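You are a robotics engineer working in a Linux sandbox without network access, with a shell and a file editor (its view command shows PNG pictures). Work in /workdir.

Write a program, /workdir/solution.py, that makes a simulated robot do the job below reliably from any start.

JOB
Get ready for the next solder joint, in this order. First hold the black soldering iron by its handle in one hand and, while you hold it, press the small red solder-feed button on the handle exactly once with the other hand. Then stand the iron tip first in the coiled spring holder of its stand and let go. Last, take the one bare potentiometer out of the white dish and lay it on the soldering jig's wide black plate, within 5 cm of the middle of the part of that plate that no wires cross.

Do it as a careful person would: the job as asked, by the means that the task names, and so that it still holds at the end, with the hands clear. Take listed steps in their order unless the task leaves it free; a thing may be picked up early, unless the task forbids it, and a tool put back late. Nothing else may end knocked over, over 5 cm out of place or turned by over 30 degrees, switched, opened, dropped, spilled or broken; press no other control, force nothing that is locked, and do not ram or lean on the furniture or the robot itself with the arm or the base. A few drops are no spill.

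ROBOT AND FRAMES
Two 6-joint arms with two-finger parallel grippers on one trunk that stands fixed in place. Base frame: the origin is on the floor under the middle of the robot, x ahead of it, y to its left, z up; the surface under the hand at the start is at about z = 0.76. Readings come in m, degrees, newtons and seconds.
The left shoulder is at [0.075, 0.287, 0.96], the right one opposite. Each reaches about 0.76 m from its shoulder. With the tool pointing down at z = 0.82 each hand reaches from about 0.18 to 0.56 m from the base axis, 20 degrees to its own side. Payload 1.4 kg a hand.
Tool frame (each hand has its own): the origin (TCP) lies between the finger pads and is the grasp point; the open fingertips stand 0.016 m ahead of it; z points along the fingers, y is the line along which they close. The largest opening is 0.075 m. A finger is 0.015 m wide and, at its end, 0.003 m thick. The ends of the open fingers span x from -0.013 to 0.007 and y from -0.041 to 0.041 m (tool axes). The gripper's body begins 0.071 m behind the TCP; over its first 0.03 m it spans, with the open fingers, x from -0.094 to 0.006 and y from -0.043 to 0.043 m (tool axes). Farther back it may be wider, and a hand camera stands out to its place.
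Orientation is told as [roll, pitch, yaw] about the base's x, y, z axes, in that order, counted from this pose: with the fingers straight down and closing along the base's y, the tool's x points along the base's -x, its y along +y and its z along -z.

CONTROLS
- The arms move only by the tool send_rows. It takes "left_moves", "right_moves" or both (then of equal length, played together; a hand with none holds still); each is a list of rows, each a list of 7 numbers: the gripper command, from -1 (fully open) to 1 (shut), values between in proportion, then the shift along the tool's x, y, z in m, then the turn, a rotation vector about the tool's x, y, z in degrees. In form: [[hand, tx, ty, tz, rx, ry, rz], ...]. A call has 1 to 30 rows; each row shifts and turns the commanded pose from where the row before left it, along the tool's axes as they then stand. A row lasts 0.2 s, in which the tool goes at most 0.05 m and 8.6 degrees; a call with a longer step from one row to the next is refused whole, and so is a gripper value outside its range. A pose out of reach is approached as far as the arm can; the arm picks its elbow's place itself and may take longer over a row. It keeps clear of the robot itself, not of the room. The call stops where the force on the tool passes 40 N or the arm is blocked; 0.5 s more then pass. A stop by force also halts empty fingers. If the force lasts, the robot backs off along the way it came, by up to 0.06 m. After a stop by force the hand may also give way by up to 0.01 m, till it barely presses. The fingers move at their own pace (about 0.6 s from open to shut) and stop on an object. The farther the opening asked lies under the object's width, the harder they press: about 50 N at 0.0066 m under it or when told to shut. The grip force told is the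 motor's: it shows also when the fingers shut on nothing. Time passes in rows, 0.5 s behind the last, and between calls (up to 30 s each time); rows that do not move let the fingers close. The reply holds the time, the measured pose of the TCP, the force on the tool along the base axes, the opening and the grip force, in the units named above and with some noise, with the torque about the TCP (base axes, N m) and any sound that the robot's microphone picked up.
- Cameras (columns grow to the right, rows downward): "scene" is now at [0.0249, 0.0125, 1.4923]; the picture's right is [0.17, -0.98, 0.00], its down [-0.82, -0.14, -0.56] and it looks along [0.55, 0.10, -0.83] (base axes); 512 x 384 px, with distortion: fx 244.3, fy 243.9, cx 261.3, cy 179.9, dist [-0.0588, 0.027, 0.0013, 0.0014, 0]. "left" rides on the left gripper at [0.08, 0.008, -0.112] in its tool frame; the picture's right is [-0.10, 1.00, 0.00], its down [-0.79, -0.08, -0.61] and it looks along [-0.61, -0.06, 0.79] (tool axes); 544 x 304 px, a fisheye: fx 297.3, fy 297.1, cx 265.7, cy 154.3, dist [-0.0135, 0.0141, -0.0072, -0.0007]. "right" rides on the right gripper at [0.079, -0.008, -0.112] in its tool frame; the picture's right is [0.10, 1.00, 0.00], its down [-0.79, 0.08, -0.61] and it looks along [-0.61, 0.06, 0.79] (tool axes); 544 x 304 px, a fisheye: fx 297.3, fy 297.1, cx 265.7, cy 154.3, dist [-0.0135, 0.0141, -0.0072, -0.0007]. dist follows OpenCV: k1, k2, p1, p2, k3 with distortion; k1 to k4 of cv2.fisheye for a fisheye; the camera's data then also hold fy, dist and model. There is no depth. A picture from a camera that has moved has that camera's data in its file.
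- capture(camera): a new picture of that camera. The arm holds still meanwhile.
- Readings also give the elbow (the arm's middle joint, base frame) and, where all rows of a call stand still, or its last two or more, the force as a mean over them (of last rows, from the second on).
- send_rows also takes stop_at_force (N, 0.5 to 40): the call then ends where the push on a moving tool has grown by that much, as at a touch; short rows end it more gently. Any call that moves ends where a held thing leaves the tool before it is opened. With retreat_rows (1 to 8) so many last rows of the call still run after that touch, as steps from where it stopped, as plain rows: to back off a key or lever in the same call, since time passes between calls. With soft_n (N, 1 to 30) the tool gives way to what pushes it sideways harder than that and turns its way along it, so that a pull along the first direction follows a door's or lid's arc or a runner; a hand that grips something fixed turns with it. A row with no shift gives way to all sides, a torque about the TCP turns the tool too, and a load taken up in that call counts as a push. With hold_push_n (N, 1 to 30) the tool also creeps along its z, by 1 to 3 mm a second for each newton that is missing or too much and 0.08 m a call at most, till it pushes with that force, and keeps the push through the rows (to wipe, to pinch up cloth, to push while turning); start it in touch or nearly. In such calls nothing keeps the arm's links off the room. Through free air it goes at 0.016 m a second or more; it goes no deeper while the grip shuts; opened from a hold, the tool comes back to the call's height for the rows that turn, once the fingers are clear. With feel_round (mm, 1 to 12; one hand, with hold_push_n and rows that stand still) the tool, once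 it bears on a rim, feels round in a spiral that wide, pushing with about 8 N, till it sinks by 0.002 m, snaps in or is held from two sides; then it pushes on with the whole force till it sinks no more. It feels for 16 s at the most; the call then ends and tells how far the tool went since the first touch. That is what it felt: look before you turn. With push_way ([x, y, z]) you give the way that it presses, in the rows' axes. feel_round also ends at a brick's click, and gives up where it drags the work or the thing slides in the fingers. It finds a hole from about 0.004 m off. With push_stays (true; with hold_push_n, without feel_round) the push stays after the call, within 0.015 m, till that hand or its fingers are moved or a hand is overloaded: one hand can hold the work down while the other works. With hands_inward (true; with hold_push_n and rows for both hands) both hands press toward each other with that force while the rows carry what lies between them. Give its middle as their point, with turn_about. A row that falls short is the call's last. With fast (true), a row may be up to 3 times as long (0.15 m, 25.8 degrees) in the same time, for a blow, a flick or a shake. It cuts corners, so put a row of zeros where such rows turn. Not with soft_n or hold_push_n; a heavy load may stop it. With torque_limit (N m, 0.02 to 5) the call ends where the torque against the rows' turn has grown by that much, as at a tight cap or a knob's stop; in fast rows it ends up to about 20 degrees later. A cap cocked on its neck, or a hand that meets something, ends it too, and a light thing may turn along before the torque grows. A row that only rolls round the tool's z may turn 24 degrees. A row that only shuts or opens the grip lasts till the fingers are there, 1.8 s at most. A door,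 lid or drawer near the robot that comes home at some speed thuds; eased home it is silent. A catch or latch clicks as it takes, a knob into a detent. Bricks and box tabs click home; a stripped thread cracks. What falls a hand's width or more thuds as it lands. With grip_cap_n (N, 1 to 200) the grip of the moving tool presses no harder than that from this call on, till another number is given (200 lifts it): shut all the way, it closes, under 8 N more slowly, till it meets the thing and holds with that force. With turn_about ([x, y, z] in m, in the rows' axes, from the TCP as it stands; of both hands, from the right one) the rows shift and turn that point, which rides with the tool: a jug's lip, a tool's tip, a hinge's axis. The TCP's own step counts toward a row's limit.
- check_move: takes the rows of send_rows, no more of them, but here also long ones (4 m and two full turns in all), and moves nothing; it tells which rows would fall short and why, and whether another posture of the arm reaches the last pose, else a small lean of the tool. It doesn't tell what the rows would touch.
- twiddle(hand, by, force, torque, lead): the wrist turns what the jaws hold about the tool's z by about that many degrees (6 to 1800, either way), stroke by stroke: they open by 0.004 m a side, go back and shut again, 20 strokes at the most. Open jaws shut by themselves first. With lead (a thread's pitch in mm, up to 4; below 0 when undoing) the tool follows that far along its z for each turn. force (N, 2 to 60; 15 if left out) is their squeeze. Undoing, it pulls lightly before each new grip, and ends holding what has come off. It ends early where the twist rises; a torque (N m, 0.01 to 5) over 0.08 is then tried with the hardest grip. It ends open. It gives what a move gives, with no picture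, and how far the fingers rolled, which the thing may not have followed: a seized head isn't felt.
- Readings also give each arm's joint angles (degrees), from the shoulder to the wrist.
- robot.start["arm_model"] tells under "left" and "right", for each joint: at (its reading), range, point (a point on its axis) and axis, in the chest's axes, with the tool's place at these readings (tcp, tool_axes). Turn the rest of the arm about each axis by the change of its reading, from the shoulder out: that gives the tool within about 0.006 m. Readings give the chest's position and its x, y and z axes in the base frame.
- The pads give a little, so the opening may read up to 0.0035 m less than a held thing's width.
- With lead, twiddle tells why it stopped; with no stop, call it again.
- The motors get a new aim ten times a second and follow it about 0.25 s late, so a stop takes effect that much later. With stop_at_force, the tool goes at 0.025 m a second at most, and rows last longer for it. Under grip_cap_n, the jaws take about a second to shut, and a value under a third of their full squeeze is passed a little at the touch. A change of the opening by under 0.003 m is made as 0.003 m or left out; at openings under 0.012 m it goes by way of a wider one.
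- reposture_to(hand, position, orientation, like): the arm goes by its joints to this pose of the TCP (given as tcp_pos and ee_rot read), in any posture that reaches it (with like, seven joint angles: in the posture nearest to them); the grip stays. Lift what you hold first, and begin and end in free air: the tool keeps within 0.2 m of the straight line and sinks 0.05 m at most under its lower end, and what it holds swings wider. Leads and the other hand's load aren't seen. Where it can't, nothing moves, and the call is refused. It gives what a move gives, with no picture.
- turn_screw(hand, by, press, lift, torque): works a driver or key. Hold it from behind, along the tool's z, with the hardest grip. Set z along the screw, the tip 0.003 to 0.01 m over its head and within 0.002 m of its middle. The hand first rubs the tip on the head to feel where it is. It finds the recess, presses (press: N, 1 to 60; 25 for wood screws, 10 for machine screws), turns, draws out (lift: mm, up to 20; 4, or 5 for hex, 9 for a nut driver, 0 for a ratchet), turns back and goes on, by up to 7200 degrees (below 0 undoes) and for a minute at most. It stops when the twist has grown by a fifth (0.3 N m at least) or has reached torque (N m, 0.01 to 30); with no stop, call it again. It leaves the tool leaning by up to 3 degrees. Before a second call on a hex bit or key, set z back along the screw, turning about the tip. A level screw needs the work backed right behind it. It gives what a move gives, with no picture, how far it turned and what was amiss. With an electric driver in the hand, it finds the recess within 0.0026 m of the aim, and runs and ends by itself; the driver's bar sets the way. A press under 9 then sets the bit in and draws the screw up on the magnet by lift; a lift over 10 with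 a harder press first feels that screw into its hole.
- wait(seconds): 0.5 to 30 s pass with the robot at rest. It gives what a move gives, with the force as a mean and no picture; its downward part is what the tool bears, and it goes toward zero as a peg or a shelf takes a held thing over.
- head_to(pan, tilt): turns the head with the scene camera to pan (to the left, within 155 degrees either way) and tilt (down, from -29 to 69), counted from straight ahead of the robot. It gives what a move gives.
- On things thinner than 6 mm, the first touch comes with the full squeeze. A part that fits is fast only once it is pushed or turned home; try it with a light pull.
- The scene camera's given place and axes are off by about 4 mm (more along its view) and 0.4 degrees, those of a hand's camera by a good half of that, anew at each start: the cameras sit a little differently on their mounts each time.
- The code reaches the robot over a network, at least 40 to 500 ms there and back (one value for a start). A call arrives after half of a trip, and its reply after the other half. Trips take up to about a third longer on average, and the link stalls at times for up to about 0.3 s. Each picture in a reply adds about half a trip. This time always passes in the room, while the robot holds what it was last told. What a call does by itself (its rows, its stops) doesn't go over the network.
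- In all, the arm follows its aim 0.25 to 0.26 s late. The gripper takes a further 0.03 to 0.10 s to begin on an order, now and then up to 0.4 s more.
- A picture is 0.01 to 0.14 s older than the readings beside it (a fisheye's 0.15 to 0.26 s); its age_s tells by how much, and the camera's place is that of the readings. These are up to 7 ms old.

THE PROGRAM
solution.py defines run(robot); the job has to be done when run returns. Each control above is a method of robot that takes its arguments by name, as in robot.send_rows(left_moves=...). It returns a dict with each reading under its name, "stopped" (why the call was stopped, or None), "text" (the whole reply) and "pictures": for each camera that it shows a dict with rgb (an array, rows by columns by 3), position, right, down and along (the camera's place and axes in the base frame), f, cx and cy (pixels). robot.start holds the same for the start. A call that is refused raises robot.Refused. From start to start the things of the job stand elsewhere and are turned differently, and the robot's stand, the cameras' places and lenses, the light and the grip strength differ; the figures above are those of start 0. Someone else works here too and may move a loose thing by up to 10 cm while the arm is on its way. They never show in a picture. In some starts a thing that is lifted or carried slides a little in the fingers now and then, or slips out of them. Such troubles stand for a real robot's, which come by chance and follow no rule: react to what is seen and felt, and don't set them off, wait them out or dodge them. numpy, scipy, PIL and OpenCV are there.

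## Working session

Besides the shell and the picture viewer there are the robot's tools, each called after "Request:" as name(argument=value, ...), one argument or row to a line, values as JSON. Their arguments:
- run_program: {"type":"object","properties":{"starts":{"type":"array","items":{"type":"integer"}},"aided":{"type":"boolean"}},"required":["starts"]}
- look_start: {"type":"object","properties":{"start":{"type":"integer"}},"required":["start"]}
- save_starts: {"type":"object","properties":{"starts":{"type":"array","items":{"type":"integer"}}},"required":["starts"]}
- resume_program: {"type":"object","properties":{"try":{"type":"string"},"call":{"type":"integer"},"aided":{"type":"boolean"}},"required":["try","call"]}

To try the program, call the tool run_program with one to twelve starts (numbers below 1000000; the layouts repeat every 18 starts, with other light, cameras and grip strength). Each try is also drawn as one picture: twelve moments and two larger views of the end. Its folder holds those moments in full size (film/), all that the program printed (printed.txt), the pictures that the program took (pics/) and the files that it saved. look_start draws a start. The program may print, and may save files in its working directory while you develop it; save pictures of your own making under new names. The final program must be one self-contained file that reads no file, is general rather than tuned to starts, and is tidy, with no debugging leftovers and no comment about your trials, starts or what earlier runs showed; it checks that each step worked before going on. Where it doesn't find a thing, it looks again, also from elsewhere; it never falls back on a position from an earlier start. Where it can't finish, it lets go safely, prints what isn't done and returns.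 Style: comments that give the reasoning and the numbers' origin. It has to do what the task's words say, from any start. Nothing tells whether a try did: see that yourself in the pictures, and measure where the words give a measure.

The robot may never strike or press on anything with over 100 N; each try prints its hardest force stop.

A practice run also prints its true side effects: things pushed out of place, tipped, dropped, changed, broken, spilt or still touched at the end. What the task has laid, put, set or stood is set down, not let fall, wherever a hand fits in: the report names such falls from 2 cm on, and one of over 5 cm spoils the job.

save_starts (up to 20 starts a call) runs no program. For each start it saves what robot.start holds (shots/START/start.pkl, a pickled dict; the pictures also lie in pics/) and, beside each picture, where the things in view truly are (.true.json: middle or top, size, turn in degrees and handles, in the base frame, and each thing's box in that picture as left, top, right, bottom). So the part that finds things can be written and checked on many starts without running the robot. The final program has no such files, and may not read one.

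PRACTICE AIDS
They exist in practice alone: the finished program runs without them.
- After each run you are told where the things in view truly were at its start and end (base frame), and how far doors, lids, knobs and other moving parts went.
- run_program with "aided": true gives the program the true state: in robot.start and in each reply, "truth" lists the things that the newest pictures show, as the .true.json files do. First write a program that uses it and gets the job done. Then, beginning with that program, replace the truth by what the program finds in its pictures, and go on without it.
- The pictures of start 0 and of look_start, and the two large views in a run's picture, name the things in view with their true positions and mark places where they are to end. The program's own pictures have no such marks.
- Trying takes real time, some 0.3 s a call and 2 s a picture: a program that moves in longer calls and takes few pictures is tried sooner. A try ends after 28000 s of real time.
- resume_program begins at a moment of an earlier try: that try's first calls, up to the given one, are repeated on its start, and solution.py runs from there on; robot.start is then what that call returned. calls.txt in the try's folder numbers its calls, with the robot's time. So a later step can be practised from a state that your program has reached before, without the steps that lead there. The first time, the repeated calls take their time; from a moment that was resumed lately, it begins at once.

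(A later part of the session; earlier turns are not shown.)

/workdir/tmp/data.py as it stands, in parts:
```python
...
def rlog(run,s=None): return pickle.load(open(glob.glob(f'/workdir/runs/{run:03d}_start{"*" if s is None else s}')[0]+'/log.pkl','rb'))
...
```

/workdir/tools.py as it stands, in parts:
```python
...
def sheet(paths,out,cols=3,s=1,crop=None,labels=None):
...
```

```bash
cd /workdir; sed -n 1,400p src/d_job.py
```

```text
# --------------------------------------------------------------------------------- job

HEAD_POSES = [(0, 55), (-20, 60), (20, 60), (0, 45)]    # pan and tilt; the first shows all


def survey(rig, find, what):
    """Find something in the head's picture, from other angles too."""
    for pan, tilt in HEAD_POSES:
        rig.head_to(pan, tilt)
        found = find(rig.look())
        if found is not None:
            return found
    raise Trouble(f"the head doesn't see {what}")


def iron_on_bench(picture):
    for button, degrees in find_irons(bench_view(picture, IRON_Z + BUTTON_OVER_AXIS, 0.002)):
        if button[1] < 0.2:    # within the right arm's reach
            return button, degrees
    return None


def mouth_on_bench(picture):
    return find_mouth(bench_view(picture, MOUTH_Z, 0.002))


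class CoilWatch:
    """The head's and the left hand's camera, both at rest, watch the iron come into the coil."""

    def __init__(self, rig):
        self.rig, self.mouth = rig, survey(rig, mouth_on_bench, "the coil")

        def post(degrees, distance):
            """The camera looks down at the mouth by 28 degrees. With the fingers 41 degrees off
            upright, 0.15 above the mouth show between them."""
            axes = tool_axes(-level(degrees), UP, 90 + 41)
            sight = level(degrees) * np.cos(np.radians(28)) - UP * np.sin(np.radians(28))
            return self.mouth - distance * sight - axes @ HAND_CAMERA, axes

        # The wider the angle between the two lines of sight, the better they fix a place.
        pose = easiest([((70 - angle) / 15 + (distance - 0.25) * 15,
                         post(heading(self.mouth) - angle, distance))
                        for angle in (40, 50, 60, 70) for distance in (0.25, 0.3, 0.35, 0.4)],
                       rig.left.strain)
        log("post", pose[0], rig.left.solve(pose))
        rig.left.set_opening(FULL_OPENING)
        rig.swing({rig.left: pose})
        self.empty = [rig.look(rig.left), rig.look()]
        for picture, slack in zip(self.empty, (12.0, 1.0)):
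            # Both cameras see the mouth: that takes out the error of each one's direction.
            picture.anchor(self._mouth_in(picture, slack), self.mouth)

    def _mouth_in(self, picture, slack):
        """A point on the line of sight to the mouth, at most `slack` degrees off the expected one."""
        expected = unit(self.mouth - picture.place)
        # To a camera that points some degrees off, the mouth has its true size on another level.
        for rise in (0.0, 0.025, -0.025):
            seen = find_mouth(TopView(picture, self.mouth, 0.09, MOUTH_Z + rise, 0.001))
            if seen is not None and unit(seen - picture.place) @ expected > np.cos(np.radians(slack)):
                return seen
        raise Trouble("the coil is no longer where it was")

    def _again(self, empty):
        """A new picture from the same place, with the corrected axes of the empty one."""
        new, picture = self.rig.look(self.rig.left if empty.fisheye else None), copy.copy(empty)
        picture.rgb = new.rgb
        if empty.fisheye:
            picture.centre = empty.centre + np.median(flow(empty, new), 0)
        return picture

    def held_iron(self, height, left):
        """Where the iron's axis passes the mouth, its lean, and its tip's height over the mouth."""
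        sights = []
        for empty, reach in zip(self.empty, (0.04, 0.03)):
            picture = self._again(empty)
            if empty.fisheye and height > 0:
                self._mouth_in(picture, 2.0)
            sights.append(sight_iron(empty, picture, self.mouth, height, reach, left, 0.13))
            height = sights[0][3]
        across, offsets, leans, heights, matches = (np.array(v) for v in zip(*sights))
        offset, lean = (np.r_[np.linalg.solve(across[:, :2], v), 0] for v in (offsets, leans))
        # An iron beyond the mouth looks higher than it is; its middle is what was matched.
        sight = self.mouth - self.empty[0].place
        beyond = (offset + lean * (height + 0.06)) @ flat(sight) / (flat(sight) @ flat(sight))
        height += beyond * sight[2]
        log("measure", (offset * 1000).round(1), np.degrees(lean).round(1), height, "match", matches.round(2), heights)
        self.rig.debug("measure")
        # An iron matches by 0.7 and more, stray changes by under 0.4.
        if matches.min() < 0.5:
            raise Trouble("the iron isn't seen over the coil")
        return offset, lean, height

    def iron_stands(self, left):
        """Whether the left camera sees the handle rise from the coil, or the head its button."""
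        empty = self.empty[0]
        _, offset, lean, height, match = sight_iron(empty, self._again(empty), self.mouth,
                                                    -COIL_DEPTH, 0.035, left, 0.19)
        log("stands", offset, np.degrees(lean), height, match)
        if match > 0.45 and abs(offset) < 0.03 and height < -0.04:
            return True
        view = TopView(self.rig.look(), self.mouth, 0.07, MOUTH_Z - COIL_DEPTH + TIP_AHEAD, 0.002)
        return any(np.linalg.norm(flat(button - self.mouth)) < 0.04 for button, _ in find_irons(view))


class IronJob:
    """Pick the iron up, press its button and stand it in the coil."""

    NAME = "pressing the iron's button and standing it in its coil"
    # The iron is held behind its button, so that the other hand gets at that. The fingers lean
    # 67 degrees off the tip, the camera on the tip's side: only so can the wrist stand it up.
    BEHIND, ANGLE = 0.035, 67
    AHEAD, ABOVE = tool_axes(level(0), UP, ANGLE)[[0, 2]]    # the iron's directions in tool axes

    def __init__(self, rig):
        self.rig, self.hand = rig, rig.right
        self.lay = None    # the hand's pose where it took the iron
        self.presses = 0

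    def axes(self, degrees):
        """The hand's axes for a level iron with this heading."""
        return tool_axes(level(degrees), UP, self.ANGLE)

    def holding(self):
        return self.hand.grip > 0.9 and 0.015 < self.hand.gap < 0.032    # handle and hose: 0.025

    def check_hold(self):
        if not self.holding():
            raise Trouble("the iron is not in the hand")

    def attempt(self):
        if not self.holding():
            self.pick()
        if not self.presses:
            self.press()
        self.stand()

    def _seen_below(self, button, degrees, slack):
        """Find the iron again with the hand's camera, near where it should be."""
        view = TopView(self.rig.look(self.hand), button, slack + 0.03, IRON_Z + BUTTON_OVER_AXIS,
                       0.001)
        for place, found in find_irons(view, degrees + np.arange(-60.0, 60.0, 1.0)):
            if np.linalg.norm(place - button) < slack:
                return place, found
        raise Trouble("the iron is no longer where it was")

    def _button_in_hand(self):
        """The button as the hand's camera sees it: its pixels, and its place in tool axes."""
        hand = self.hand
        picture, above = self.rig.look(hand), hand.axes @ self.ABOVE
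        # With the fingertips on the bench the button's top lies 0.006 over the TCP.
        expected = hand.tcp + hand.axes @ (self.BEHIND * self.AHEAD + 0.006 * self.ABOVE)
        mask = red_spot(picture, expected, 90)
        if mask is None:
            raise Trouble("the right hand doesn't see the button")
        ray = picture.ray(pixels_of(mask).mean(0))
        button = picture.place + ray * ((expected - picture.place) @ above) / (ray @ above)
        return mask, (button - hand.tcp) @ hand.axes

    def pick(self):
        rig, hand = self.rig, self.hand
        rig.park(rig.left, hand)
        button, degrees = survey(rig, iron_on_bench, "the iron")
        log("head iron", button, degrees)

        def over(height, ahead=0.0):
            """The pose over the grasp; the jaws turn the iron a little if the wrist can't."""
            # Handle and feed hose together have their middle 0.003 left of the button.
            tcp = (flat(button) + (ahead - self.BEHIND) * level(degrees)
                   + 0.003 * level(degrees + 90) + UP * (BENCH_Z + 0.018 + height))
            return easiest([(abs(turn) / 2, (tcp, self.axes(degrees + turn)))
                            for turn in range(-20, 21, 4)], hand.strain)

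        hand.set_opening(0.055)
        rig.swing({hand: over(0.11, 0.05)})
        button, degrees = self._seen_below(button, degrees, 0.13)
        log("look iron", button, degrees)
        for _ in range(4):
            aim = button
            rig.move(hand, *over(0.045))
            button, degrees = self._seen_below(button, degrees, 0.06)
            log("hover iron", button, degrees)
            if np.linalg.norm(button - aim) < 0.015:
                break
        rig.place(hand, *over(0.035))
        rig.touch_down(hand, over(0.0)[0][2])
        _, button = self._button_in_hand()
        log("before grip", button @ self.AHEAD, button[1])
        if abs(button @ self.AHEAD - self.BEHIND) > 0.012 or abs(button[1] - 0.003) > 0.013:
            raise Trouble("the handle is not between the fingers")
        rig.fingers(hand, 0.0)
        log("gap", hand.gap)
        self.check_hold()
        self.lay = hand.tcp, hand.axes
        rig.rise(hand, 0.86)
        self.check_hold()

    def press(self):
        rig, holder, presser = self.rig, self.hand, self.rig.left

        def presser_side(degrees):
            """From the iron's left, 68 degrees off its tip, which is easy for both wrists."""
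            return level(degrees + 68)

        def presser_axes(degrees):
            """Shut fingers across the iron, one flank down, the camera toward the tip.

            A fingertip's edge would dig into the button and catch on it; the flat flank doesn't.
            It slopes by 11 degrees, so it is nearly level when the fingers dip by 17.
            """
            side = presser_side(degrees)
            return tool_axes(-side * np.cos(np.radians(17)) - UP * np.sin(np.radians(17)),
                             np.cross(side, UP), 0)

        def strain(option):
            tcp, degrees = option
            return (holder.strain((tcp, self.axes(degrees)))
                    + presser.strain((tcp + self.BEHIND * level(degrees), presser_axes(degrees))))

        # The iron stays low and near the clear place where it lay, in case it slips, but far
        # enough out for the left wrist to pass the trunk.
        near = np.array([max(self.lay[0][0], 0.35), self.lay[0][1], 0.88])
        tcp, degrees = easiest([(15 * np.hypot(x, y) + abs(degrees - 80) / 30,
                                 (near + [x, y, 0], degrees))
                                for x in (0.0, 0.03) for y in (0.0, 0.04, 0.08, 0.12)
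                                for degrees in (70, 80, 90)], strain)
        log("press at", tcp, degrees, strain((tcp, degrees)))
        rig.move(holder, tcp, self.axes(degrees))
        self.check_hold()

        whole, in_hand = self._button_in_hand()
        button = holder.tcp + holder.axes @ in_hand
        side, axes = presser_side(degrees), presser_axes(degrees)
        log("in hand", in_hand, "button", button)

        def aim_again():
            """The left camera gives the line to the button; how far along it is kept as it was."""
            picture = rig.look(presser)
            mask = red_spot(picture, button, 70)
            if mask is None:
                raise Trouble("the left hand doesn't see the button")
            ray = picture.ray(pixels_of(mask).mean(0))
            return picture.place + ray * (ray @ (button - picture.place)), ray

        presser.set_opening(0.0)
        rig.swing({presser: (button + 0.08 * side + 0.10 * UP - axes @ FINGERTIP, axes)})
        rig.move(presser, button + 0.045 * side + 0.05 * UP - axes @ FINGERTIP, axes)
        button, ray = aim_again()
        log("left sees", button, ray)
        # The right camera looks squarely at the button. The fingertip creeps along the left
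        # camera's line till it hides part of the button from there: that gives the missing depth.
        button = button - 0.012 * ray
        for _ in range(10):
            rig.place(presser, button + 0.028 * UP - axes @ FINGERTIP, axes)
            self.check_hold()
            button, ray = aim_again()
            red = redness(cv2.GaussianBlur(rig.look(holder).rgb, (0, 0), 0.8)) > 0.2
            hidden = 1 - red[whole].mean()
            tip = presser.tcp + presser.axes @ FINGERTIP
            log("hover", (tip - button) * 1000, "share", hidden)
            if hidden < 0.12:
                button = button + 0.01 * ray
                continue
            short = BUTTON_LENGTH * (0.5 - hidden)
            button = button + ray * ((tip - button) @ side - short) / (ray @ side)
            if hidden < 0.88:
                break
        else:
            raise Trouble("the fingertip didn't come over the button")

        self._stroke(button, side, axes)
        self._withdraw_left()

    def _stroke(self, button, side, axes):
        rig, presser = self.rig, self.rig.left
        # Coming from above takes up the wrist's play, which is 0.017 at the fingers.
        heard = rig.clicks
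        rig.move(presser, button + 0.045 * UP - axes @ FLANK, axes, 0.012)
        rig.place(presser, button + 0.024 * UP - axes @ FLANK, axes)
        self.check_hold()
        # The flank touches 0.005 over the button as seen. The wrist gives 5 mm for each newton,
        # so 0.03 more press with 6 N, where 3 N reach the button's stop. It is a single stroke,
        # and slow, since a bounce would be a second press.
        clear = (presser.tcp + presser.axes @ FLANK - button)[2] - 0.005
        stroke = (clear + 0.03) * (0.15 * side - UP)
        log("stroke", button, clear)
        for length, rows in ((1.0, 25), (0.25, 7)):
            if rig.clicks == heard:
                rig.nudge(presser, axes, [stroke * length / rows] * rows)
        rig.nudge(presser, axes, [-stroke / 4] * 4 + [0.015 * UP] * 2
                  + [0.02 * (side + 0.5 * UP)] * 3)
        self.presses = rig.clicks - heard
        log("clicks", self.presses)
        if not self.presses:
            raise Trouble("the button didn't click")

    def _withdraw_left(self):
        left = self.rig.left
        if abs(left.joints - self.rig.PARKED).max() > 10:
            self.rig.move(left, left.tcp - 0.04 * left.axes[:, 2] + 0.04 * UP)
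            self.rig.park(left)

    def _wait_aside(self):
        """Hold the iron level over the place where it lay, out of the cameras' way to the coil."""
        rig, hand = self.rig, self.hand
        aside = flat(self.lay[0]) + UP * 0.87, self.lay[1]
        if (hand.axes @ self.AHEAD)[2] < -0.5:
            rig.rise(hand, MOUTH_Z + 0.2)    # the tip, 0.15 under the TCP, then clears the coil
            rig.swing({hand: (aside[0] + UP * 0.06, aside[1])})
        rig.move(hand, *aside)

    def stand(self):
        rig, hand = self.rig, self.hand
        self._wait_aside()
        self.check_hold()
        watch = CoilWatch(rig)
        tip = self._button_in_hand()[1] - BUTTON_OVER_AXIS * self.ABOVE + TIP_AHEAD * self.AHEAD

        def tip_over(height, axes):
            return watch.mouth + UP * height - axes @ tip, axes

        # Fingers that point about 45 degrees to the left leave the head a view of the iron.
        axes = easiest([(abs(degrees - 45) / 20, tool_axes(-UP, -level(degrees), self.ANGLE))
                        for degrees in range(15, 80, 10)],
                       lambda axes: hand.strain(tip_over(-COIL_DEPTH, axes), tip_over(0.04, axes)))
        log("upright", hand.solve(tip_over(0.04, axes)), hand.solve(tip_over(-COIL_DEPTH, axes)))
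        # Turn it upright on the way, high enough for the tip to pass over everything.
        goal = tip_over(0.06, axes)[0]
        rig.rise(hand, 0.93)
        rig.swing({hand: (flat(hand.tcp + goal) / 2 + UP * goal[2], axes)})
        self.check_hold()
        rig.move(hand, goal, axes)
        height = 0.04
        rig.move(hand, *tip_over(height, axes), 0.008)

        def left():
            return -hand.axes[:, 1]

        def astray(offset):
            """The feed tube stands out to the left, so the barrel belongs 0.003 off the middle."""
            return offset + 0.003 * flat(left())

        for _ in range(6):
            self.check_hold()
            offset, lean, height = watch.held_iron(height, left())
            if np.linalg.norm(astray(offset)) < 0.004 and np.linalg.norm(lean) < 0.1:
                break
            # Right the iron about its tip, and bring that over the mouth.
            goal = hand.tcp + hand.axes @ tip - astray(offset) - lean * height + UP * (0.025 - height)
            axes = cv2.Rodrigues(np.cross(lean, UP) * 0.7)[0] @ hand.axes
            rig.place(hand, goal - axes @ tip, axes)
            height = 0.025
        else:
            raise Trouble("the iron's tip didn't come over the coil's mouth")

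        def tip_z():
            return (hand.tcp + hand.axes @ tip)[2]

        # In along the iron's own axis, at first only so far that both cameras see the barrel.
        mouth_z = tip_z() - height
        rig.glide(hand, hand.tcp - astray(offset) - (UP + lean) * (height + 0.03), step=0.004,
                  stop_at_force=15)
        self.check_hold()
        offset, lean, height = watch.held_iron(tip_z() - mouth_z, left())
        if np.linalg.norm(offset) > MOUTH_RADIUS + 0.002:
            raise Trouble("the iron's tip went beside the coil")
        # The wrist is too soft to feel the floor without levering at the stand. So the rest goes
        # by the readings, from the mean of the two measured heights.
        floor = (mouth_z + tip_z() - height) / 2 - COIL_DEPTH
        for _ in range(4):
            before = tip_z()
            rig.glide(hand, hand.tcp - UP * (before - floor + 0.001), step=0.004, stop_at_force=15)
            log("short", tip_z() - floor, rig.reading["right_wrist_force"])
            self.check_hold()
            if tip_z() < floor + 0.007:
                break
            if before - tip_z() < 0.004:
                # The hose's end has come down on the rim: take it off and toward the middle.
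                rig.move(hand, hand.tcp + 0.015 * UP - 0.004 * flat(left()), step=0.008)
        if tip_z() > floor + 0.019:
            raise Trouble("the iron doesn't go down in the coil")
        side = left()
        rig.fingers(hand, FULL_OPENING)
        rig.move(hand, hand.tcp - 0.08 * hand.axes[:, 2], step=0.012)
        rig.park(hand)
        if not watch.iron_stands(side):
            raise Trouble("the iron isn't seen standing in the coil")

    def back_off(self):
        """After trouble: both hands clear, ready for another attempt."""
        self._withdraw_left()
        if not self.holding():
            self.rig.fingers(self.hand, 0.055)
            self.rig.park(self.hand)

    def give_up(self):
        """Lay the iron back where it lay."""
        if self.holding():
            self._wait_aside()
```

```bash
cd /workdir; sed -n 400,600p src/d_job.py; cat tmp/data.py; cat tmp/ed.py; cat tmp/exp.py
```

```text
            self._wait_aside()
            self.rig.touch_down(self.hand, self.lay[0][2])
            self.rig.fingers(self.hand, 0.055)
        self.rig.park(self.hand)


class PotJob:
    """Take the potentiometer out of the dish and lay it on the plate."""

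    NAME = "laying the potentiometer on the jig's plate"
    # Its speck includes the shaft. With the speck here, in tool axes, the pads cover the can.
    SPECK = np.array([-0.004, 0.0, 0.013])
    CARRY = 0.035    # over the dish's floor, whose rim is 0.018 high

    def __init__(self, rig):
        self.rig, self.hand = rig, rig.left
        rig.park(rig.left, rig.right)
        rig.head_to(*HEAD_POSES[0])
        self.untouched = rig.look()    # tells later which specks are new
        self.last = None               # where the potentiometer last was
        self.taken = None              # the hand's pose where it took the potentiometer
        self.over_ground = None        # the TCP's height over the ground there

    def axes(self, place, heights):
        """Fingers down and across the shaft, leaning away from the shoulder as far as need be."""
        def leaning(degrees):
            return (turned(np.cross(place - self.hand.points[0], UP), degrees)
                    @ tool_axes(level(90), UP, 90))
        return easiest([(degrees / 8, leaning(degrees)) for degrees in range(0, 41, 5)],
                       lambda axes: self.hand.strain(*[(place + UP * h, axes) for h in heights]))

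    def holding(self):
        return self.hand.grip > 0.9 and 0.004 < self.hand.gap < 0.028    # the can is 0.014 wide

    def check_hold(self):
        if not self.holding():
            raise Trouble("the potentiometer is not in the hand")

    def attempt(self):
        if not self.holding():
            self.pick()
        self.lay()

    def _likely_places(self, picture):
        """The specks in the dish, then new ones near where the potentiometer last was; or None."""
        places, near = [], self.last
        # Only the left arm's side is searched; sheets of paper elsewhere look much like a dish.
        dish = find_dish(TopView(picture, (0.47, 0.3), (0.33, 0.28), DISH_Z + 0.008, 0.003))
        if dish is not None:
            middle, degrees = dish
            near = middle if near is None else near
            places = [place for place, _ in find_pots(picture, middle, 0.08)
                      if abs((place - middle) @ level(degrees)) < 0.067
                      and abs((place - middle) @ level(degrees + 90)) < 0.042][:2]
        if near is not None:
            then = find_pots(self.untouched, near, 0.17)
            places += [place for place, score in find_pots(picture, near, 0.15)
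                       if not any(np.linalg.norm(place - old) < 0.012 and was > score / 2
                                  for old, was in then)][:3]
        return places or None

    @staticmethod
    def _seen_below(picture, pot, slack):
        """The potentiometer in the hand's picture, near where it should be; or None."""
        found = find_pots(picture, pot, slack, pot[2])
        log("specks", [(p.round(4).tolist(), round(float(q), 2)) for p, q in found])
        return min((place for place, score in found if score > 0.3),
                   key=lambda place: np.linalg.norm(place - pot), default=None)

    def _find(self):
        """Bring the hand over the potentiometer. Returns its place and the ground's height."""
        rig, hand = self.rig, self.hand
        rig.park(hand, rig.right)
        hand.set_opening(0.06)
        for guess in survey(rig, self._likely_places, "the potentiometer"):
            log("head pot", guess)
            try:
                axes = self.axes(guess, (0.0, 0.09))
            except Trouble:
                continue
            rig.swing({hand: (guess + UP * 0.09, axes)})
            picture = rig.look(hand)
            ground = PLATE_Z if plate_below(picture, guess) else DISH_Z    # after a slip, either
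            pot = self._seen_below(picture, guess + UP * (ground - DISH_Z), 0.04)
            if pot is not None:
                return pot, ground
        raise Trouble("the left hand doesn't see the potentiometer")

    def pick(self):
        rig, hand = self.rig, self.hand
        self.last, ground = self._find()
        axes = self.axes(self.last, (0.0, 0.04))

        def tcp_height(gap):
            """With the lower fingertip on the ground."""
            return ground + max(-(axes @ (FINGERTIP + [0, y, 0]))[2]
                                for y in (-gap / 2 - 0.003, gap / 2 + 0.003))

        def astray():
            return flat(self.last - hand.tcp - hand.axes @ self.SPECK)

        # Down in stages, with a look after each. Never up: the wrist would swing 0.01 aside.
        hand.set_opening(0.04)
        for clear, step, slack in ((0.045, 0.008, 0.01), (0.028, 0.004, 0.005), (0.014, 0.003, 0.003)):
            for _ in range(5):
                height = min(tcp_height(0.04) + clear, hand.tcp[2])
                rig.move(hand, flat(self.last - axes @ self.SPECK) + UP * height, axes, step)
                pot = self._seen_below(rig.look(hand), self.last, 0.025)
                if pot is None:
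                    raise Trouble("the potentiometer is no longer where it was")
                self.last = pot
                log("stage", clear, round((hand.tcp[2] - tcp_height(0.04)) * 1000, 1), astray() * 1000)
                if np.linalg.norm(astray()) < slack:
                    break
        if np.linalg.norm(astray()) > 0.006:
            raise Trouble("the fingers didn't come round the potentiometer")
        # A finger that rests on the light dish drags it along, so most of the closing comes first.
        # It is gentle, since a hard pinch on the round can would flick it away.
        rig.fingers(hand, 0.026, grip_cap_n=7)
        rig.touch_down(hand, tcp_height(0.026))
        for force in (7, 25):
            rig.fingers(hand, 0.0, grip_cap_n=force)
            log("gap", hand.gap)
            self.check_hold()
        self.taken, self.over_ground = (hand.tcp, hand.axes), hand.tcp[2] - ground
        rig.rise(hand, DISH_Z + self.over_ground + self.CARRY)
        self.check_hold()

    def _set_down(self, height):
        rig, hand = self.rig, self.hand
        rig.touch_down(hand, height)
        self.check_hold()
        self.last = hand.tcp
        # Wide enough for the fingers to pass it when the wrist swings aside on the way up.
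        rig.fingers(hand, 0.045)
        rig.park(hand)

    def lay(self):
        rig, hand = self.rig, self.hand
        goal = survey(rig, find_plate, "the jig's plate")
        axes = self.axes(goal, (0.015, 0.05))
        rig.move(hand, flat(goal) + UP * (DISH_Z + self.over_ground + self.CARRY), axes, 0.015)
        self.check_hold()
        log("over plate", goal, hand.tcp, hand.gap)
        if not plate_below(rig.look(hand), hand.tcp + hand.axes @ self.SPECK):
            raise Trouble("the jig's plate is no longer where it was")
        self._set_down(PLATE_Z + self.over_ground)

        def laid(picture):
            middle = find_plate(picture)
            found = [] if middle is None else find_pots(picture, middle, 0.04, PLATE_Z + 0.008)
            log("laid", middle, found)
            return True if any(score > 0.15 for _, score in found) else None

        survey(rig, laid, "the potentiometer in the middle of the plate")

    def back_off(self):
        """After trouble: the hand out of the head's view, ready for another attempt."""
        rig, hand = self.rig, self.hand
        if self.holding():
            rig.rise(hand, self.taken[0][2] + self.CARRY)
            rig.move(hand, flat(self.taken[0]) + UP * hand.tcp[2], self.taken[1], 0.015)
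            return
        if hand.grip > 0.9:
            self.last = hand.tcp
        rig.fingers(hand, 0.04)
        rig.park(hand)

    def give_up(self):
        """Put the potentiometer back where it lay."""
        if self.holding():
            self._set_down(self.taken[0][2])


def carry_out(job, refused):
    """Attempt a job a few times; None when it is done, else what went wrong last."""
    for _ in range(5):
        try:
            return job.attempt()
        except (Trouble, refused) as trouble:
            reason = trouble
        print(f"While {job.NAME}: {reason}.")
        with contextlib.suppress(Trouble, refused):
            job.back_off()
    with contextlib.suppress(Trouble, refused):
        job.give_up()
    return reason


def run(robot):
    rig = Rig(robot)
    iron, pot = IronJob(rig), PotJob(rig)
    for job in (iron, pot):
        reason = carry_out(job, robot.Refused)
        if reason is not None:
            print(f"Not done: {job.NAME}, since {reason}.")
    if iron.presses != 1:
        print(f"Not done: one press of the feed button; it clicked {iron.presses} times.")
import sys,json,pickle,glob; sys.path.insert(0,'/workdir')
from job import *
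from tools import sheet
np.set_printoptions(precision=3,suppress=True,linewidth=170)
SS=[1,2,3,4,5,6,7,9,11,13,15,17]
L={s:pickle.load(open(f'/workdir/runs/008_start{s}/log.pkl','rb')) for s in SS}
def T(s):
    t=json.load(open(f'/workdir/shots/{s%18}/pics/000_scene.true.json')); t=t['things'] if isinstance(t,dict) else t
    d={}
    for x in t: d.setdefault(x['name'],x)
    h=np.array(d['spring holder']['top'])
    return dict(hold=h,mouth=h+[0,0,0.065],pot=h+[-0.044,0.402,-0.004],plate=h+[-0.184,0.211,0.002],dish=h+[-0.044,0.425,0],btn=np.array(d['solder feed button']['centre']),yaw=d['soldering iron']['yaw'])
def load(path):
    d=json.load(open(path[:-4]+'.json')); d['rgb']=cv2.imread(path)[...,::-1].copy(); return Picture(d)
def pics(run,s=None):
    d=glob.glob(f'/workdir/runs/{run:03d}_start{"*" if s is None else s}')[0]
    return sorted(glob.glob(d+'/pics/*.png'))
def u8(a): return np.clip(a,0,255).astype(np.uint8)
from lib import rpy2R
def P(e):
    pic=Picture(e['pic']); h=e['cam']
    if h!='scene': pic.hide_hand(np.array(e['read'][h+'_tcp_pos']),rpy2R(e['read'][h+'_ee_rot']),e['read'][h+'_finger_gap'])
    return pic
def rlog(run,s=None): return pickle.load(open(glob.glob(f'/workdir/runs/{run:03d}_start{"*" if s is None else s}')[0]+'/log.pkl','rb'))
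def show(run,s,idx,out='/workdir/tmp/a.png',cols=3,scale=1,crop=None):
    M=rlog(run,s); sheet([M[i]['pic']['rgb'] for i in idx],out,cols,scale,crop,[f"{i} {M[i]['cam']} {M[i]['tag']}" for i in idx])
def sub(path,old,new):
    s=open(path).read(); assert s.count(old)==1,(path,s.count(old),old[:60]); open(path,'w').write(s.replace(old,new))
def between(path,a,b,new):
    s=open(path).read(); i=s.index(a); j=s.index(b,i) if b else len(s); open(path,'w').write(s[:i]+new+s[j:])
A,B,C,D=['/workdir/src/'+n for n in ('a_geom.py','b_vision.py','c_motion.py','d_job.py')]
# helpers for resumed experiments
import sys, pickle; sys.path.insert(0,'/workdir')
import numpy as np, job
from job import *
np.set_printoptions(precision=4,suppress=True,linewidth=200)
class R0:
    def __init__(s,robot,start):
        s._r=robot; st=pickle.load(open(f'/workdir/shots/{start}/start.pkl','rb')); s.start={**st,**robot.wait(seconds=0.5)}; s.Refused=robot.Refused
    def __getattr__(s,n): return getattr(s._r,n)
class X:
    def __init__(s,robot,start=0):
        s.robot=robot; s.rig=Rig(R0(robot,start)); s.out=open('dev.txt','w'); s.log=[]; s.rig.right.grip=1.0; s.rig.left.grip=1.0
    def say(s,*a): print(*a,file=s.out,flush=True)
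    def cap(s,tag,cam='right'):
        c=s.robot.capture(camera=cam); r=s.rig.reading
        s.log.append(dict(cam=cam,pic=c['pictures'][cam],read={k:v for k,v in r.items() if k not in('pictures','arm_model','truth','text')},truth=c['truth'],tag=tag))
        pickle.dump(s.log,open('log.pkl','wb'))
        return {x['name']:x for x in c['truth']}
```

```bash
cd /workdir; for s in 41 44 47 37; do echo == $s; cut -c1-200 runs/022_start$s/dev.txt | head -48; done; ls runs/022_start41
```

```text
== 41
[c4 p1 t4.6] head iron [ 0.4415 -0.2478  0.784 ] 106.2
[c8 p3 t9.2] look iron [ 0.4404 -0.2519  0.784 ] 105.3
[c12 p5 t12.2] hover iron [ 0.4441 -0.2522  0.784 ] 106.6
[c29 p5 t27.2] creep [21.  18.7 17.9 16.7 15.  13.9 12.4 11.8  9.   7.4  6.3  3.6  3.2  2.6  2.4]
[c32 p7 t28.5] before grip 0.03586 0.002331
[c33 p7 t29.8] gap 0.025
[c35 p7 t32.1] press at [ 0.4495 -0.2882  0.88  ] 80 0.2327
[c39 p9 t34.7] in hand [0.0345 0.0008 0.0081] button [ 0.4577 -0.2557  0.8874]
[c45 p11 t45.1] left sees [ 0.4544 -0.2634  0.8987] [ 0.461  -0.789  -0.4063]
[c53 p15 t50.5] hover [ 0.4887 -0.811  28.9316] share 0.1788
[c56 p15 t54.1] stroke [ 0.4516 -0.2597  0.9001] 0.01757
[c57 p15 t59.7]   *  ['heard: click, click']
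[c58 p15 t62.1] clicks 2
[c63 p16 t72.9] post [0.5299 0.0097 0.9977] [ 28.3306  39.9153  52.91    49.0104  73.6793 -19.685 ]
[c71 p21 t81.5] upright [  4.1001  40.2053  60.9715  18.1398  52.9378 -18.6902] [  4.1001  44.2595  78.7286  -3.67    52.9377 -18.6911]
[c80 p24 t92.9] measure [-2.4  2.8  0. ] [-0.5 -0.5  0. ] 0.05579 match [0.86 0.77] [0.0539 0.0483]
[c85 p27 t99.7] measure [1.3 5.2 0. ] [-3.8 -1.1  0. ] -0.02412 match [0.77 0.86] [-0.0264 -0.0283]
[c86 p27 t103.1] short 0.01383 [-9.0, -1.4, 5.6]
[c87 p27 t104.6] short 0.01317 [-5.4, -0.9, 7.4]
[c89 p27 t107.0] short 0.01324 [-3.4, -2.9, 7.2]
[c91 p27 t109.4] short 0.01318 [-1.1, -1.3, 6.7]
[c98 p29 t118.6] stands -0.001468 -16.16 -0.08531 0.36823744
[c99 p30 t118.6] While pressing the iron's button and standing it in its coil: the iron isn't seen standing in the coil.
[c109 p34 t131.7] While pressing the iron's button and standing it in its coil: the head doesn't see the iron.
[c118 p38 t139.5] While pressing the iron's button and standing it in its coil: the head doesn't see the iron.
[c127 p42 t147.7] While pressing the iron's button and standing it in its coil: the head doesn't see the iron.
[c136 p46 t155.6] head iron [0.5972 0.0052 0.784 ] 355.3
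[c136 p46 t155.6] While pressing the iron's button and standing it in its coil: that place is out of reach.
[c137 p46 t156.9] Not done: pressing the iron's button and standing it in its coil, since that place is out of reach.
[c139 p47 t158.1] head pot [0.617  0.2336 0.773 ]
[c143 p49 t165.7] plate share 0.0289 0.9810964
[c143 p49 t165.7] specks [([0.6241, 0.2265, 0.773], 0.71)]
[c147 p51 t168.9] specks [([0.6209, 0.2312, 0.773], 0.64)]
[c147 p51 t168.9] stage 0.045 49 [-8.0568  3.2292 -0.    ]
[c153 p54 t173.4] specks [([0.6261, 0.2269, 0.773], 0.51)]
[c153 p54 t173.4] stage 0.028 28.5 [ 5.5491 -2.5574 -0.    ]
[c157 p56 t175.8] specks [([0.6219, 0.2299, 0.773], 0.44)]
[c157 p56 t175.8] stage 0.028 23.5 [-2.4135  2.3033 -0.    ]
[c161 p58 t178.6] specks [([0.6253, 0.2313, 0.773], 0.43)]
[c161 p58 t178.6] stage 0.014 15.6 [ 1.4132  2.8201 -0.    ]
[c165 p60 t181.0] specks [([0.6249, 0.2325, 0.773], 0.5)]
[c165 p60 t181.0] stage 0.014 15 [ 0.8729  2.3557 -0.    ]
[c177 p60 t191.4] creep [17.8 17.2 16.8 14.  13.5 11.9 10.2  9.   6.6  6.1  5.5  5.2]
[c178 p60 t193.0] gap 0.0146
[c179 p60 t193.8] gap 0.0142
[c183 p61 t200.8] over plate [0.485 0.048 0.779] [0.4911 0.0497 0.8348] 0.0142
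[c186 p63 t202.1] plate share 0.9541 0.8657845
[c203 p63 t216.7] creep [21.6 18.7 16.8 15.6 14.3 12.3 10.5  9.6  8.2  6.6  3.6  3.2  2.1 -0.7 -0.6 -0.9 -1. ]
== 44
[c4 p1 t5.3] head iron [ 0.3577 -0.2912  0.784 ] 96.16
[c8 p3 t10.6] look iron [ 0.3637 -0.2962  0.784 ] 94.67
[c12 p5 t14.4] hover iron [ 0.3668 -0.2977  0.784 ] 96.85
[c30 p5 t33.9] creep [17.8 16.7 14.7 13.6 12.3 11.2  9.8  7.9  5.6  4.4  2.9  1.3  0.3 -1.2 -1.3 -1.5 -1.5]
[c33 p7 t35.6] before grip 0.03864 0.0006576
[c34 p7 t37.2] gap 0.0248
[c36 p7 t39.8] press at [ 0.3694 -0.3344  0.88  ] 70 0.01594
[c40 p9 t43.0] in hand [0.0367 0.0016 0.0091] button [ 0.385  -0.3019  0.8863]
[c46 p11 t55.1] left sees [ 0.3925 -0.2971  0.8843] [ 0.3732 -0.8014 -0.4675]
[c54 p15 t62.5] hover [-0.1451 -1.7163 28.2441] share 0
[c62 p19 t68.8] hover [ 0.4223  0.1683 27.937 ] share 0.1559
[c64 p19 t72.2] stroke [ 0.3929 -0.3025  0.8838] 0.01881
[c65 p19 t78.0]   *  ['heard: click, click, click']
[c66 p19 t80.5] clicks 3
[c71 p20 t92.1] post [ 0.4631 -0.0628  0.9743] [ 38.9775  35.3346  65.9906  39.7872  75.8287 -16.8944]
[c79 p25 t102.8] upright [ -2.058   13.9731  98.4899   9.4638  47.6376 -22.7804] [ -2.0741  22.0695 113.6527 -13.783   47.619  -22.7886]
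[c88 p28 t115.7] measure [0.2 3.9 0. ] [-2.   0.4  0. ] 0.05075 match [0.88 0.71] [0.0476 0.0422]
[c93 p31 t123.5] measure [-3.5  6.2  0. ] [ 0.8 -2.4  0. ] -0.02834 match [0.84 0.87] [-0.0316 -0.0315]
[c94 p31 t127.3] short -4.427e-05 [1.0, 0.3, 1.8]
[c100 p33 t136.6] stands -0.004968 -16.52 -0.07555 0.5945766
[c102 p34 t143.1] head pot [0.5081 0.1835 0.773 ]
[c106 p36 t151.4] plate share 0.02079 1.0
[c106 p36 t151.4] specks [([0.5175, 0.1856, 0.773], 0.61)]
[c110 p38 t155.6] specks [([0.5211, 0.1869, 0.773], 0.6)]
[c110 p38 t155.6] stage 0.045 44.1 [ 3.4679  1.5243 -0.    ]
[c114 p40 t159.5] specks [([0.5225, 0.187, 0.773], 0.66)]
[c114 p40 t159.5] stage 0.028 30.5 [ 1.9455 -0.0898 -0.    ]
[c118 p42 t163.6] specks [([0.5238, 0.1899, 0.773], 0.65)]
[c118 p42 t163.6] stage 0.014 16.3 [-1.5832  1.7595 -0.    ]
[c131 p42 t177.4] creep [13.3 11.7 11.5 10.8 10.1  9.1  7.2  6.2  4.1  1.9  1.9  1.8  1.7]
[c132 p42 t179.7] gap 0.0144
[c133 p42 t181.2] gap 0.014
[c137 p43 t189.1] over plate [0.3783 0.0002 0.779 ] [ 0.3822 -0.0016  0.8254] 0.014
[c140 p45 t190.8] plate share 0.984 0.70699435
[c157 p45 t208.7] creep [21.  19.6 18.4 13.6 12.5 12.  11.4 10.7  8.2  6.3  5.8  5.4  3.2  0.7  0.8  0.7  0.7]
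[c162 p46 t217.4] laid [ 0.376 -0.004  0.779] [(array([ 0.3723, -0.0133,  0.787 ]), np.float32(0.51350504)), (array([ 0.3993, -0.0298,  0.787 ]), np.float32(0.26244062))]
[c162 p46 t217.4] Not done: one press of the feed button; it clicked 3 times.
== 47
[c4 p1 t4.6] head iron [ 0.2922 -0.1646  0.784 ] 104.7
[c8 p3 t11.0] look iron [ 0.2874 -0.1665  0.784 ] 103.1
[c12 p5 t15.1] hover iron [ 0.2926 -0.167   0.784 ] 104.8
[c30 p5 t36.0] creep [19.4 18.2 16.3 14.3 13.1 12.1 10.6  9.2  7.5  5.9  3.4  2.7  0.8  0.8  0.7  0.6]
[c33 p7 t37.8] before grip 0.03636 -9.809e-06
[c34 p7 t40.1] gap 0.0256
[c36 p7 t42.8] press at [ 0.35   -0.2029  0.88  ] 80 0
[c40 p9 t46.3] While pressing the iron's button and standing it in its coil: the right hand doesn't see the button.
[c40 p9 t46.3] press at [ 0.35   -0.2029  0.88  ] 80 0
[c44 p11 t49.8] While pressing the iron's button and standing it in its coil: the right hand doesn't see the button.
[c44 p11 t49.8] press at [ 0.35   -0.2029  0.88  ] 80 0
[c48 p13 t53.2] While pressing the iron's button and standing it in its coil: the right hand doesn't see the button.
[c48 p13 t53.2] press at [ 0.35   -0.2029  0.88  ] 80 0
[c52 p15 t56.6] While pressing the iron's button and standing it in its coil: the right hand doesn't see the button.
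[c52 p15 t56.6] press at [ 0.35   -0.2029  0.88  ] 80 0
[c56 p17 t60.0] While pressing the iron's button and standing it in its coil: the right hand doesn't see the button.
[c58 p17 t68.3]   *  ['heard: click']
[c70 p17 t80.9] creep [22.  21.9 21.8 21.7 21.6 21.6 21.5 21.4 21.2 21.2 21.1 21.  20.7]
[c70 p17 t80.9] Not done: pressing the iron's button and standing it in its coil, since the right hand doesn't see the button.
[c74 p18 t86.7] head pot [0.4732 0.3423 0.773 ]
[c78 p20 t95.5] plate share 0.01512 1.0
[c78 p20 t95.5] specks [([0.4751, 0.3279, 0.773], 0.7)]
[c82 p22 t100.1] specks [([0.475, 0.3311, 0.773], 0.69)]
[c82 p22 t100.1] stage 0.045 48.8 [-3.9332  2.7161 -0.    ]
[c86 p24 t104.6] specks [([0.4727, 0.336, 0.773], 0.64)]
[c86 p24 t104.6] stage 0.028 28.5 [-2.8161  5.8424 -0.    ]
[c90 p26 t108.2] specks [([0.4716, 0.3363, 0.773], 0.62)]
[c90 p26 t108.2] stage 0.028 25.6 [-0.2851  1.3968 -0.    ]
[c94 p28 t112.3] specks [([0.4722, 0.3379, 0.773], 0.65)]
[c94 p28 t112.3] stage 0.014 15 [ 0.1705  2.3287 -0.    ]
[c107 p28 t127.1] creep [14.9 13.9 12.8 10.8  9.7  7.9  7.3  5.9  4.1  2.9  2.   1.7  1.6]
[c108 p28 t129.4] gap 0.0147
[c109 p28 t131.0] gap 0.0141
[c113 p29 t138.9] over plate [0.3403 0.1519 0.779 ] [0.3448 0.1543 0.8156] 0.0141
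[c116 p31 t140.8] plate share 0.9379 0.6086956
[c138 p31 t164.4] creep [19.7 18.8 18.6 17.7 17.3 16.4 16.  15.7 14.9 13.3 12.  10.7  9.1  7.8  6.5  4.   3.6  1.9  0.1 -1.6 -1.8 -1.9 -1.9]
[c143 p32 t173.2] laid [0.338 0.152 0.779] [(array([0.3509, 0.1624, 0.787 ]), np.float32(0.6183039)), (array([0.3619, 0.1217, 0.787 ]), np.float32(0.2876705))]
[c143 p32 t173.2] Not done: one press of the feed button; it clicked 0 times.
== 37
[c4 p1 t6.0] head iron [ 0.2726 -0.3128  0.784 ] 103.2
[c8 p3 t10.8] look iron [ 0.2647 -0.3034  0.784 ] 98.98
[c12 p5 t14.1] hover iron [ 0.2742 -0.304   0.784 ] 100.6
[c27 p5 t29.8] creep [19.7 18.2 16.2 14.8 13.4 13.  10.5  9.2  7.5  5.6  4.5  4.5  4.4]
[c30 p7 t31.4] before grip 0.03463 0.004732
[c31 p7 t33.6] gap 0.0248
[c33 p7 t36.1] press at [ 0.35   -0.3392  0.88  ] 70 0
[c37 p9 t39.4] in hand [0.0334 0.0016 0.0077] button [ 0.3607 -0.3114  0.8849]
[c43 p11 t51.1] left sees [ 0.3602 -0.3156  0.8927] [ 0.3279 -0.8393 -0.4338]
[c51 p15 t58.0] hover [-2.1638 -0.4722 27.213 ] share 0
[c58 p19 t62.8] hover [-0.2777  0.1416 27.6138] share 0.6949
[c60 p19 t65.6] stroke [ 0.3602 -0.3106  0.8966] 0.0187
[c61 p19 t71.3]   *  ['heard: click']
[c62 p19 t73.8] clicks 1
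[c67 p20 t85.5] post [ 0.4242 -0.1407  0.9273] [ 48.268   42.7115  64.5531  32.8882  79.2882 -12.5776]
[c72 p23 t94.1] While pressing the iron's button and standing it in its coil: the coil is no longer where it was.
[c76 p24 t103.4] post [ 0.424  -0.1405  0.9273] [ 48.2716  42.6393  64.6768  32.8347  79.2976 -12.5661]
[c81 p27 t111.8] While pressing the iron's button and standing it in its coil: the coil is no longer where it was.
[c85 p28 t121.1] post [ 0.4242 -0.1405  0.9273] [ 48.2618  42.6695  64.625   32.8569  79.2947 -12.5697]
[c90 p31 t129.7] While pressing the iron's button and standing it in its coil: the coil is no longer where it was.
[c94 p32 t138.9] post [ 0.4241 -0.1405  0.9273] [ 48.2636  42.6495  64.6593  32.8421  79.2972 -12.5667]
[c99 p35 t147.3] While pressing the iron's button and standing it in its coil: the coil is no longer where it was.
[c103 p36 t156.9] post [ 0.4241 -0.1406  0.9273] [ 48.2686  42.6661  64.631   32.8545  79.2943 -12.5701]
[c108 p39 t165.4] While pressing the iron's button and standing it in its coil: the coil is no longer where it was.
[c128 p39 t194.9] creep [18.7 17.7 17.2 15.  13.2 11.5 10.8  8.3  7.7  5.8  4.2  2.2  1.6  0.3  0.2  0.  -0.2]
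[c132 p39 t200.8] Not done: pressing the iron's button and standing it in its coil, since the coil is no longer where it was.
[c133 p40 t200.8] head pot [0.4168 0.1875 0.773 ]
[c137 p42 t209.0] plate share 0.03214 1.0
[c137 p42 t209.0] specks [([0.4202, 0.1832, 0.773], 0.69)]
[c141 p44 t212.9] specks [([0.4208, 0.1839, 0.773], 0.69)]
[c141 p44 t212.9] stage 0.045 47.9 [-1.5219  1.4935 -0.    ]
[c145 p46 t216.8] specks [([0.4205, 0.1879, 0.773], 0.67)]
[c145 p46 t216.8] stage 0.028 28.2 [ 0.0085  3.9257 -0.    ]
[c149 p48 t220.3] specks [([0.4232, 0.1896, 0.773], 0.72)]
[c149 p48 t220.3] stage 0.014 14.3 [ 1.7249  1.0928 -0.    ]
[c161 p48 t232.5] creep [11.2 10.2  9.9  9.1  7.7  6.3  5.6  3.8  1.4  1.2  0.1  0. ]
[c162 p48 t234.9] gap 0.0142
[c163 p48 t235.9] gap 0.0139
[c167 p49 t243.4] over plate [ 0.285 -0.004  0.779] [ 0.289  -0.0058  0.8209] 0.0139
[c170 p51 t244.9] plate share 1 0.66351604
[c186 p51 t260.7] creep [21.2 19.7 17.5 16.9 14.9 13.5 11.8 11.   9.2  7.2  6.7  4.4  3.2  2.5  2.2  2. ]
[c191 p52 t269.4] laid [ 0.284 -0.004  0.779] [(array([ 0.289 , -0.0158,  0.787 ]), np.float32(0.38409126))]
calls.txt
dev.txt
film
film.png
log.pkl
pics
printed.txt
solution.py
```

```bash
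cd /workdir/tmp; cat > t1.py <<'E'
from data import *
M=rlog(22,47); N=rlog(22,37)
ims=[M[5],M[7],M[9],N[20],N[22],N[23]]
sheet([e['pic']['rgb'] for e in ims],'/workdir/tmp/a.png',3,1,None,['47 hover','47 before grip','47 in hand','37 head','37 left','37 head'])
E
python t1.py; cat ../runs/022_start41/printed.txt | tail -30; head -70 ../runs/022_start41/calls.txt | tail -20 | cut -c1-250
```

```text
51 49.4 s capture
52 50.5 s wait
53 50.6 s capture
54 51.9 s send_rows
55 53.1 s send_rows
56 54.1 s send_rows
57 59.7 s send_rows
58 62.1 s send_rows
59 63.3 s send_rows
60 69.9 s send_rows
61 71.3 s send_rows
62 72.9 s send_rows
63 73.0 s capture
64 78.6 s send_rows
65 78.7 s capture
66 79.8 s wait
67 79.9 s capture
68 80.1 s capture
69 80.3 s capture
70 81.5 s wait
```

View /workdir/tmp/a.png

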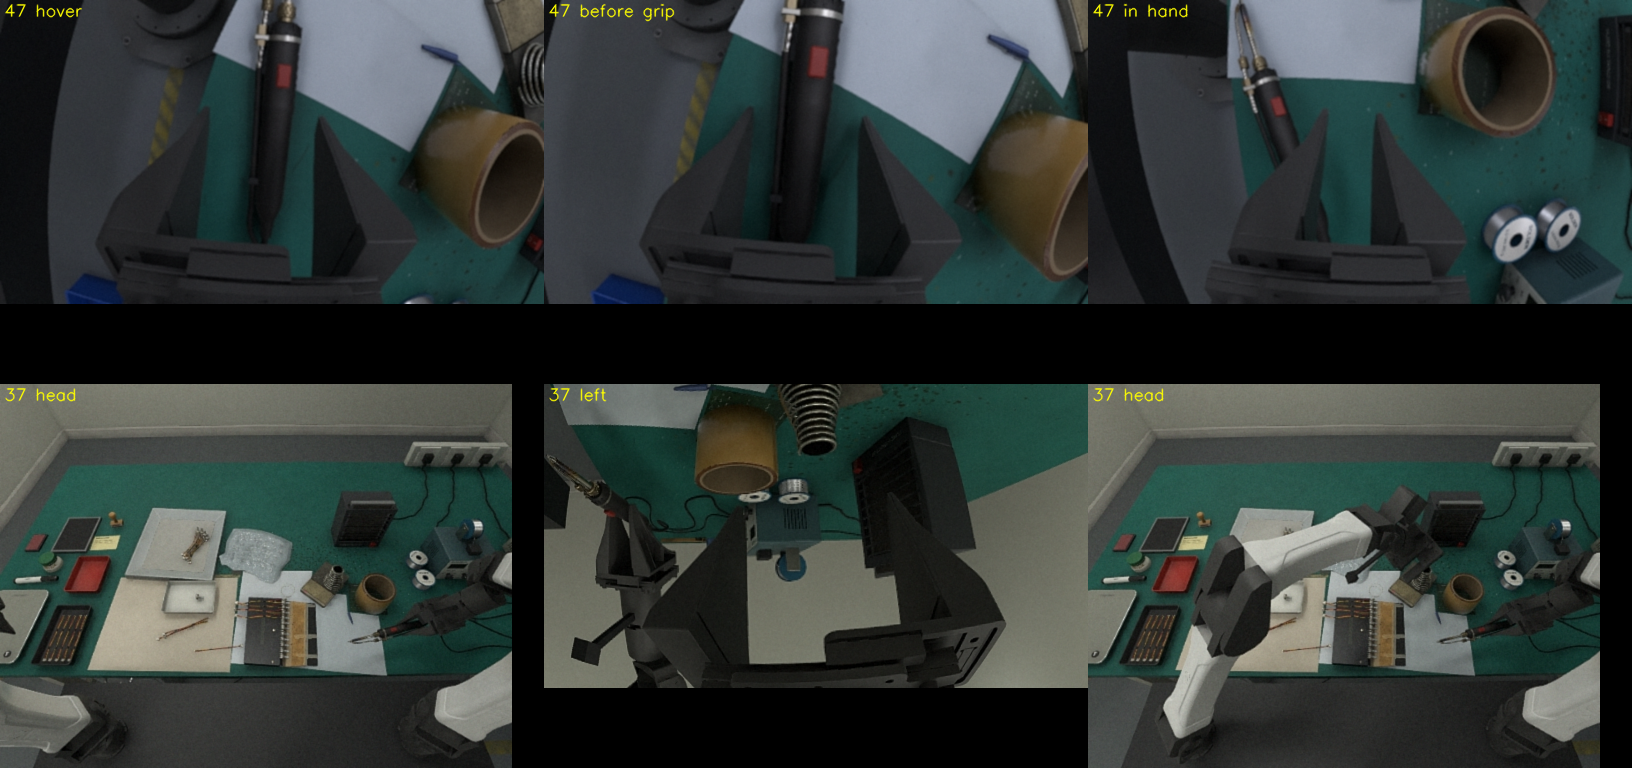

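```bash
cd /workdir/tmp; cat > t1.py <<'E'
from data import *
M=rlog(22,47)
for i in range(6,18): print(i,M[i]['call'],M[i]['read']['right_tcp_pos'],M[i]['read']['right_ee_rot'],M[i]['read']['right_finger_gap'],M[i]['read']['right_grasp_force'],M[i]['read']['right_wrist_force'],M[i]['read']['clock'])
sheet([M[i]['pic']['rgb'] for i in (8,9,11,17)],'/workdir/tmp/a.png',2,1.5,None,['8','9','11','17'])
E
python t1.py; ls ../runs/022_start47/film
```

```text
6 31 [0.3044, -0.2018, 0.7786] [1.1, 23.0, -74.6] 0.055 0.1 [-2.5, -0.1, 6.5] 36.0
7 33 [0.3044, -0.2017, 0.7786] [1.1, 23.1, -74.6] 0.055 0.0 [-2.0, -1.3, 5.9] 37.8
8 38 [0.348, -0.2032, 0.8791] [-0.5, 22.8, -99.7] 0.024 50.9 [-1.2, 0.0, -2.9] 44.5
9 40 [0.3483, -0.2034, 0.8793] [-0.5, 22.9, -99.7] 0.024 50.4 [-0.5, -0.2, -1.9] 46.3
10 42 [0.3516, -0.2031, 0.8806] [0.0, 23.0, -100.4] 0.024 50.7 [1.0, -1.3, -1.8] 47.9
11 44 [0.3516, -0.2031, 0.8806] [0.1, 23.0, -100.4] 0.024 50.2 [2.0, -0.4, -1.7] 49.8
12 46 [0.3515, -0.203, 0.8811] [0.2, 23.0, -100.0] 0.024 50.4 [-0.9, 0.2, -1.5] 51.4
13 48 [0.3519, -0.2032, 0.8811] [0.4, 23.0, -100.0] 0.024 50.6 [1.7, -0.2, -0.5] 53.2
14 50 [0.3505, -0.2027, 0.8814] [0.4, 23.0, -99.9] 0.024 50.6 [2.9, -0.9, -1.1] 54.8
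15 52 [0.3505, -0.2026, 0.8814] [0.4, 23.0, -99.9] 0.024 50.6 [2.8, -0.5, -0.5] 56.6
16 54 [0.3503, -0.2031, 0.8814] [0.4, 23.0, -100.0] 0.024 50.7 [2.6, -0.2, -1.3] 58.2
17 56 [0.3503, -0.2028, 0.8814] [0.3, 23.0, -100.0] 0.024 50.7 [-0.2, -0.4, 0.3] 60.0
00_0s.png
01_11s.png
02_28s.png
03_38s.png
04_55s.png
05_74s.png
06_87s.png
07_106s.png
08_125s.png
09_134s.png
10_157s.png
11_174s.png
```

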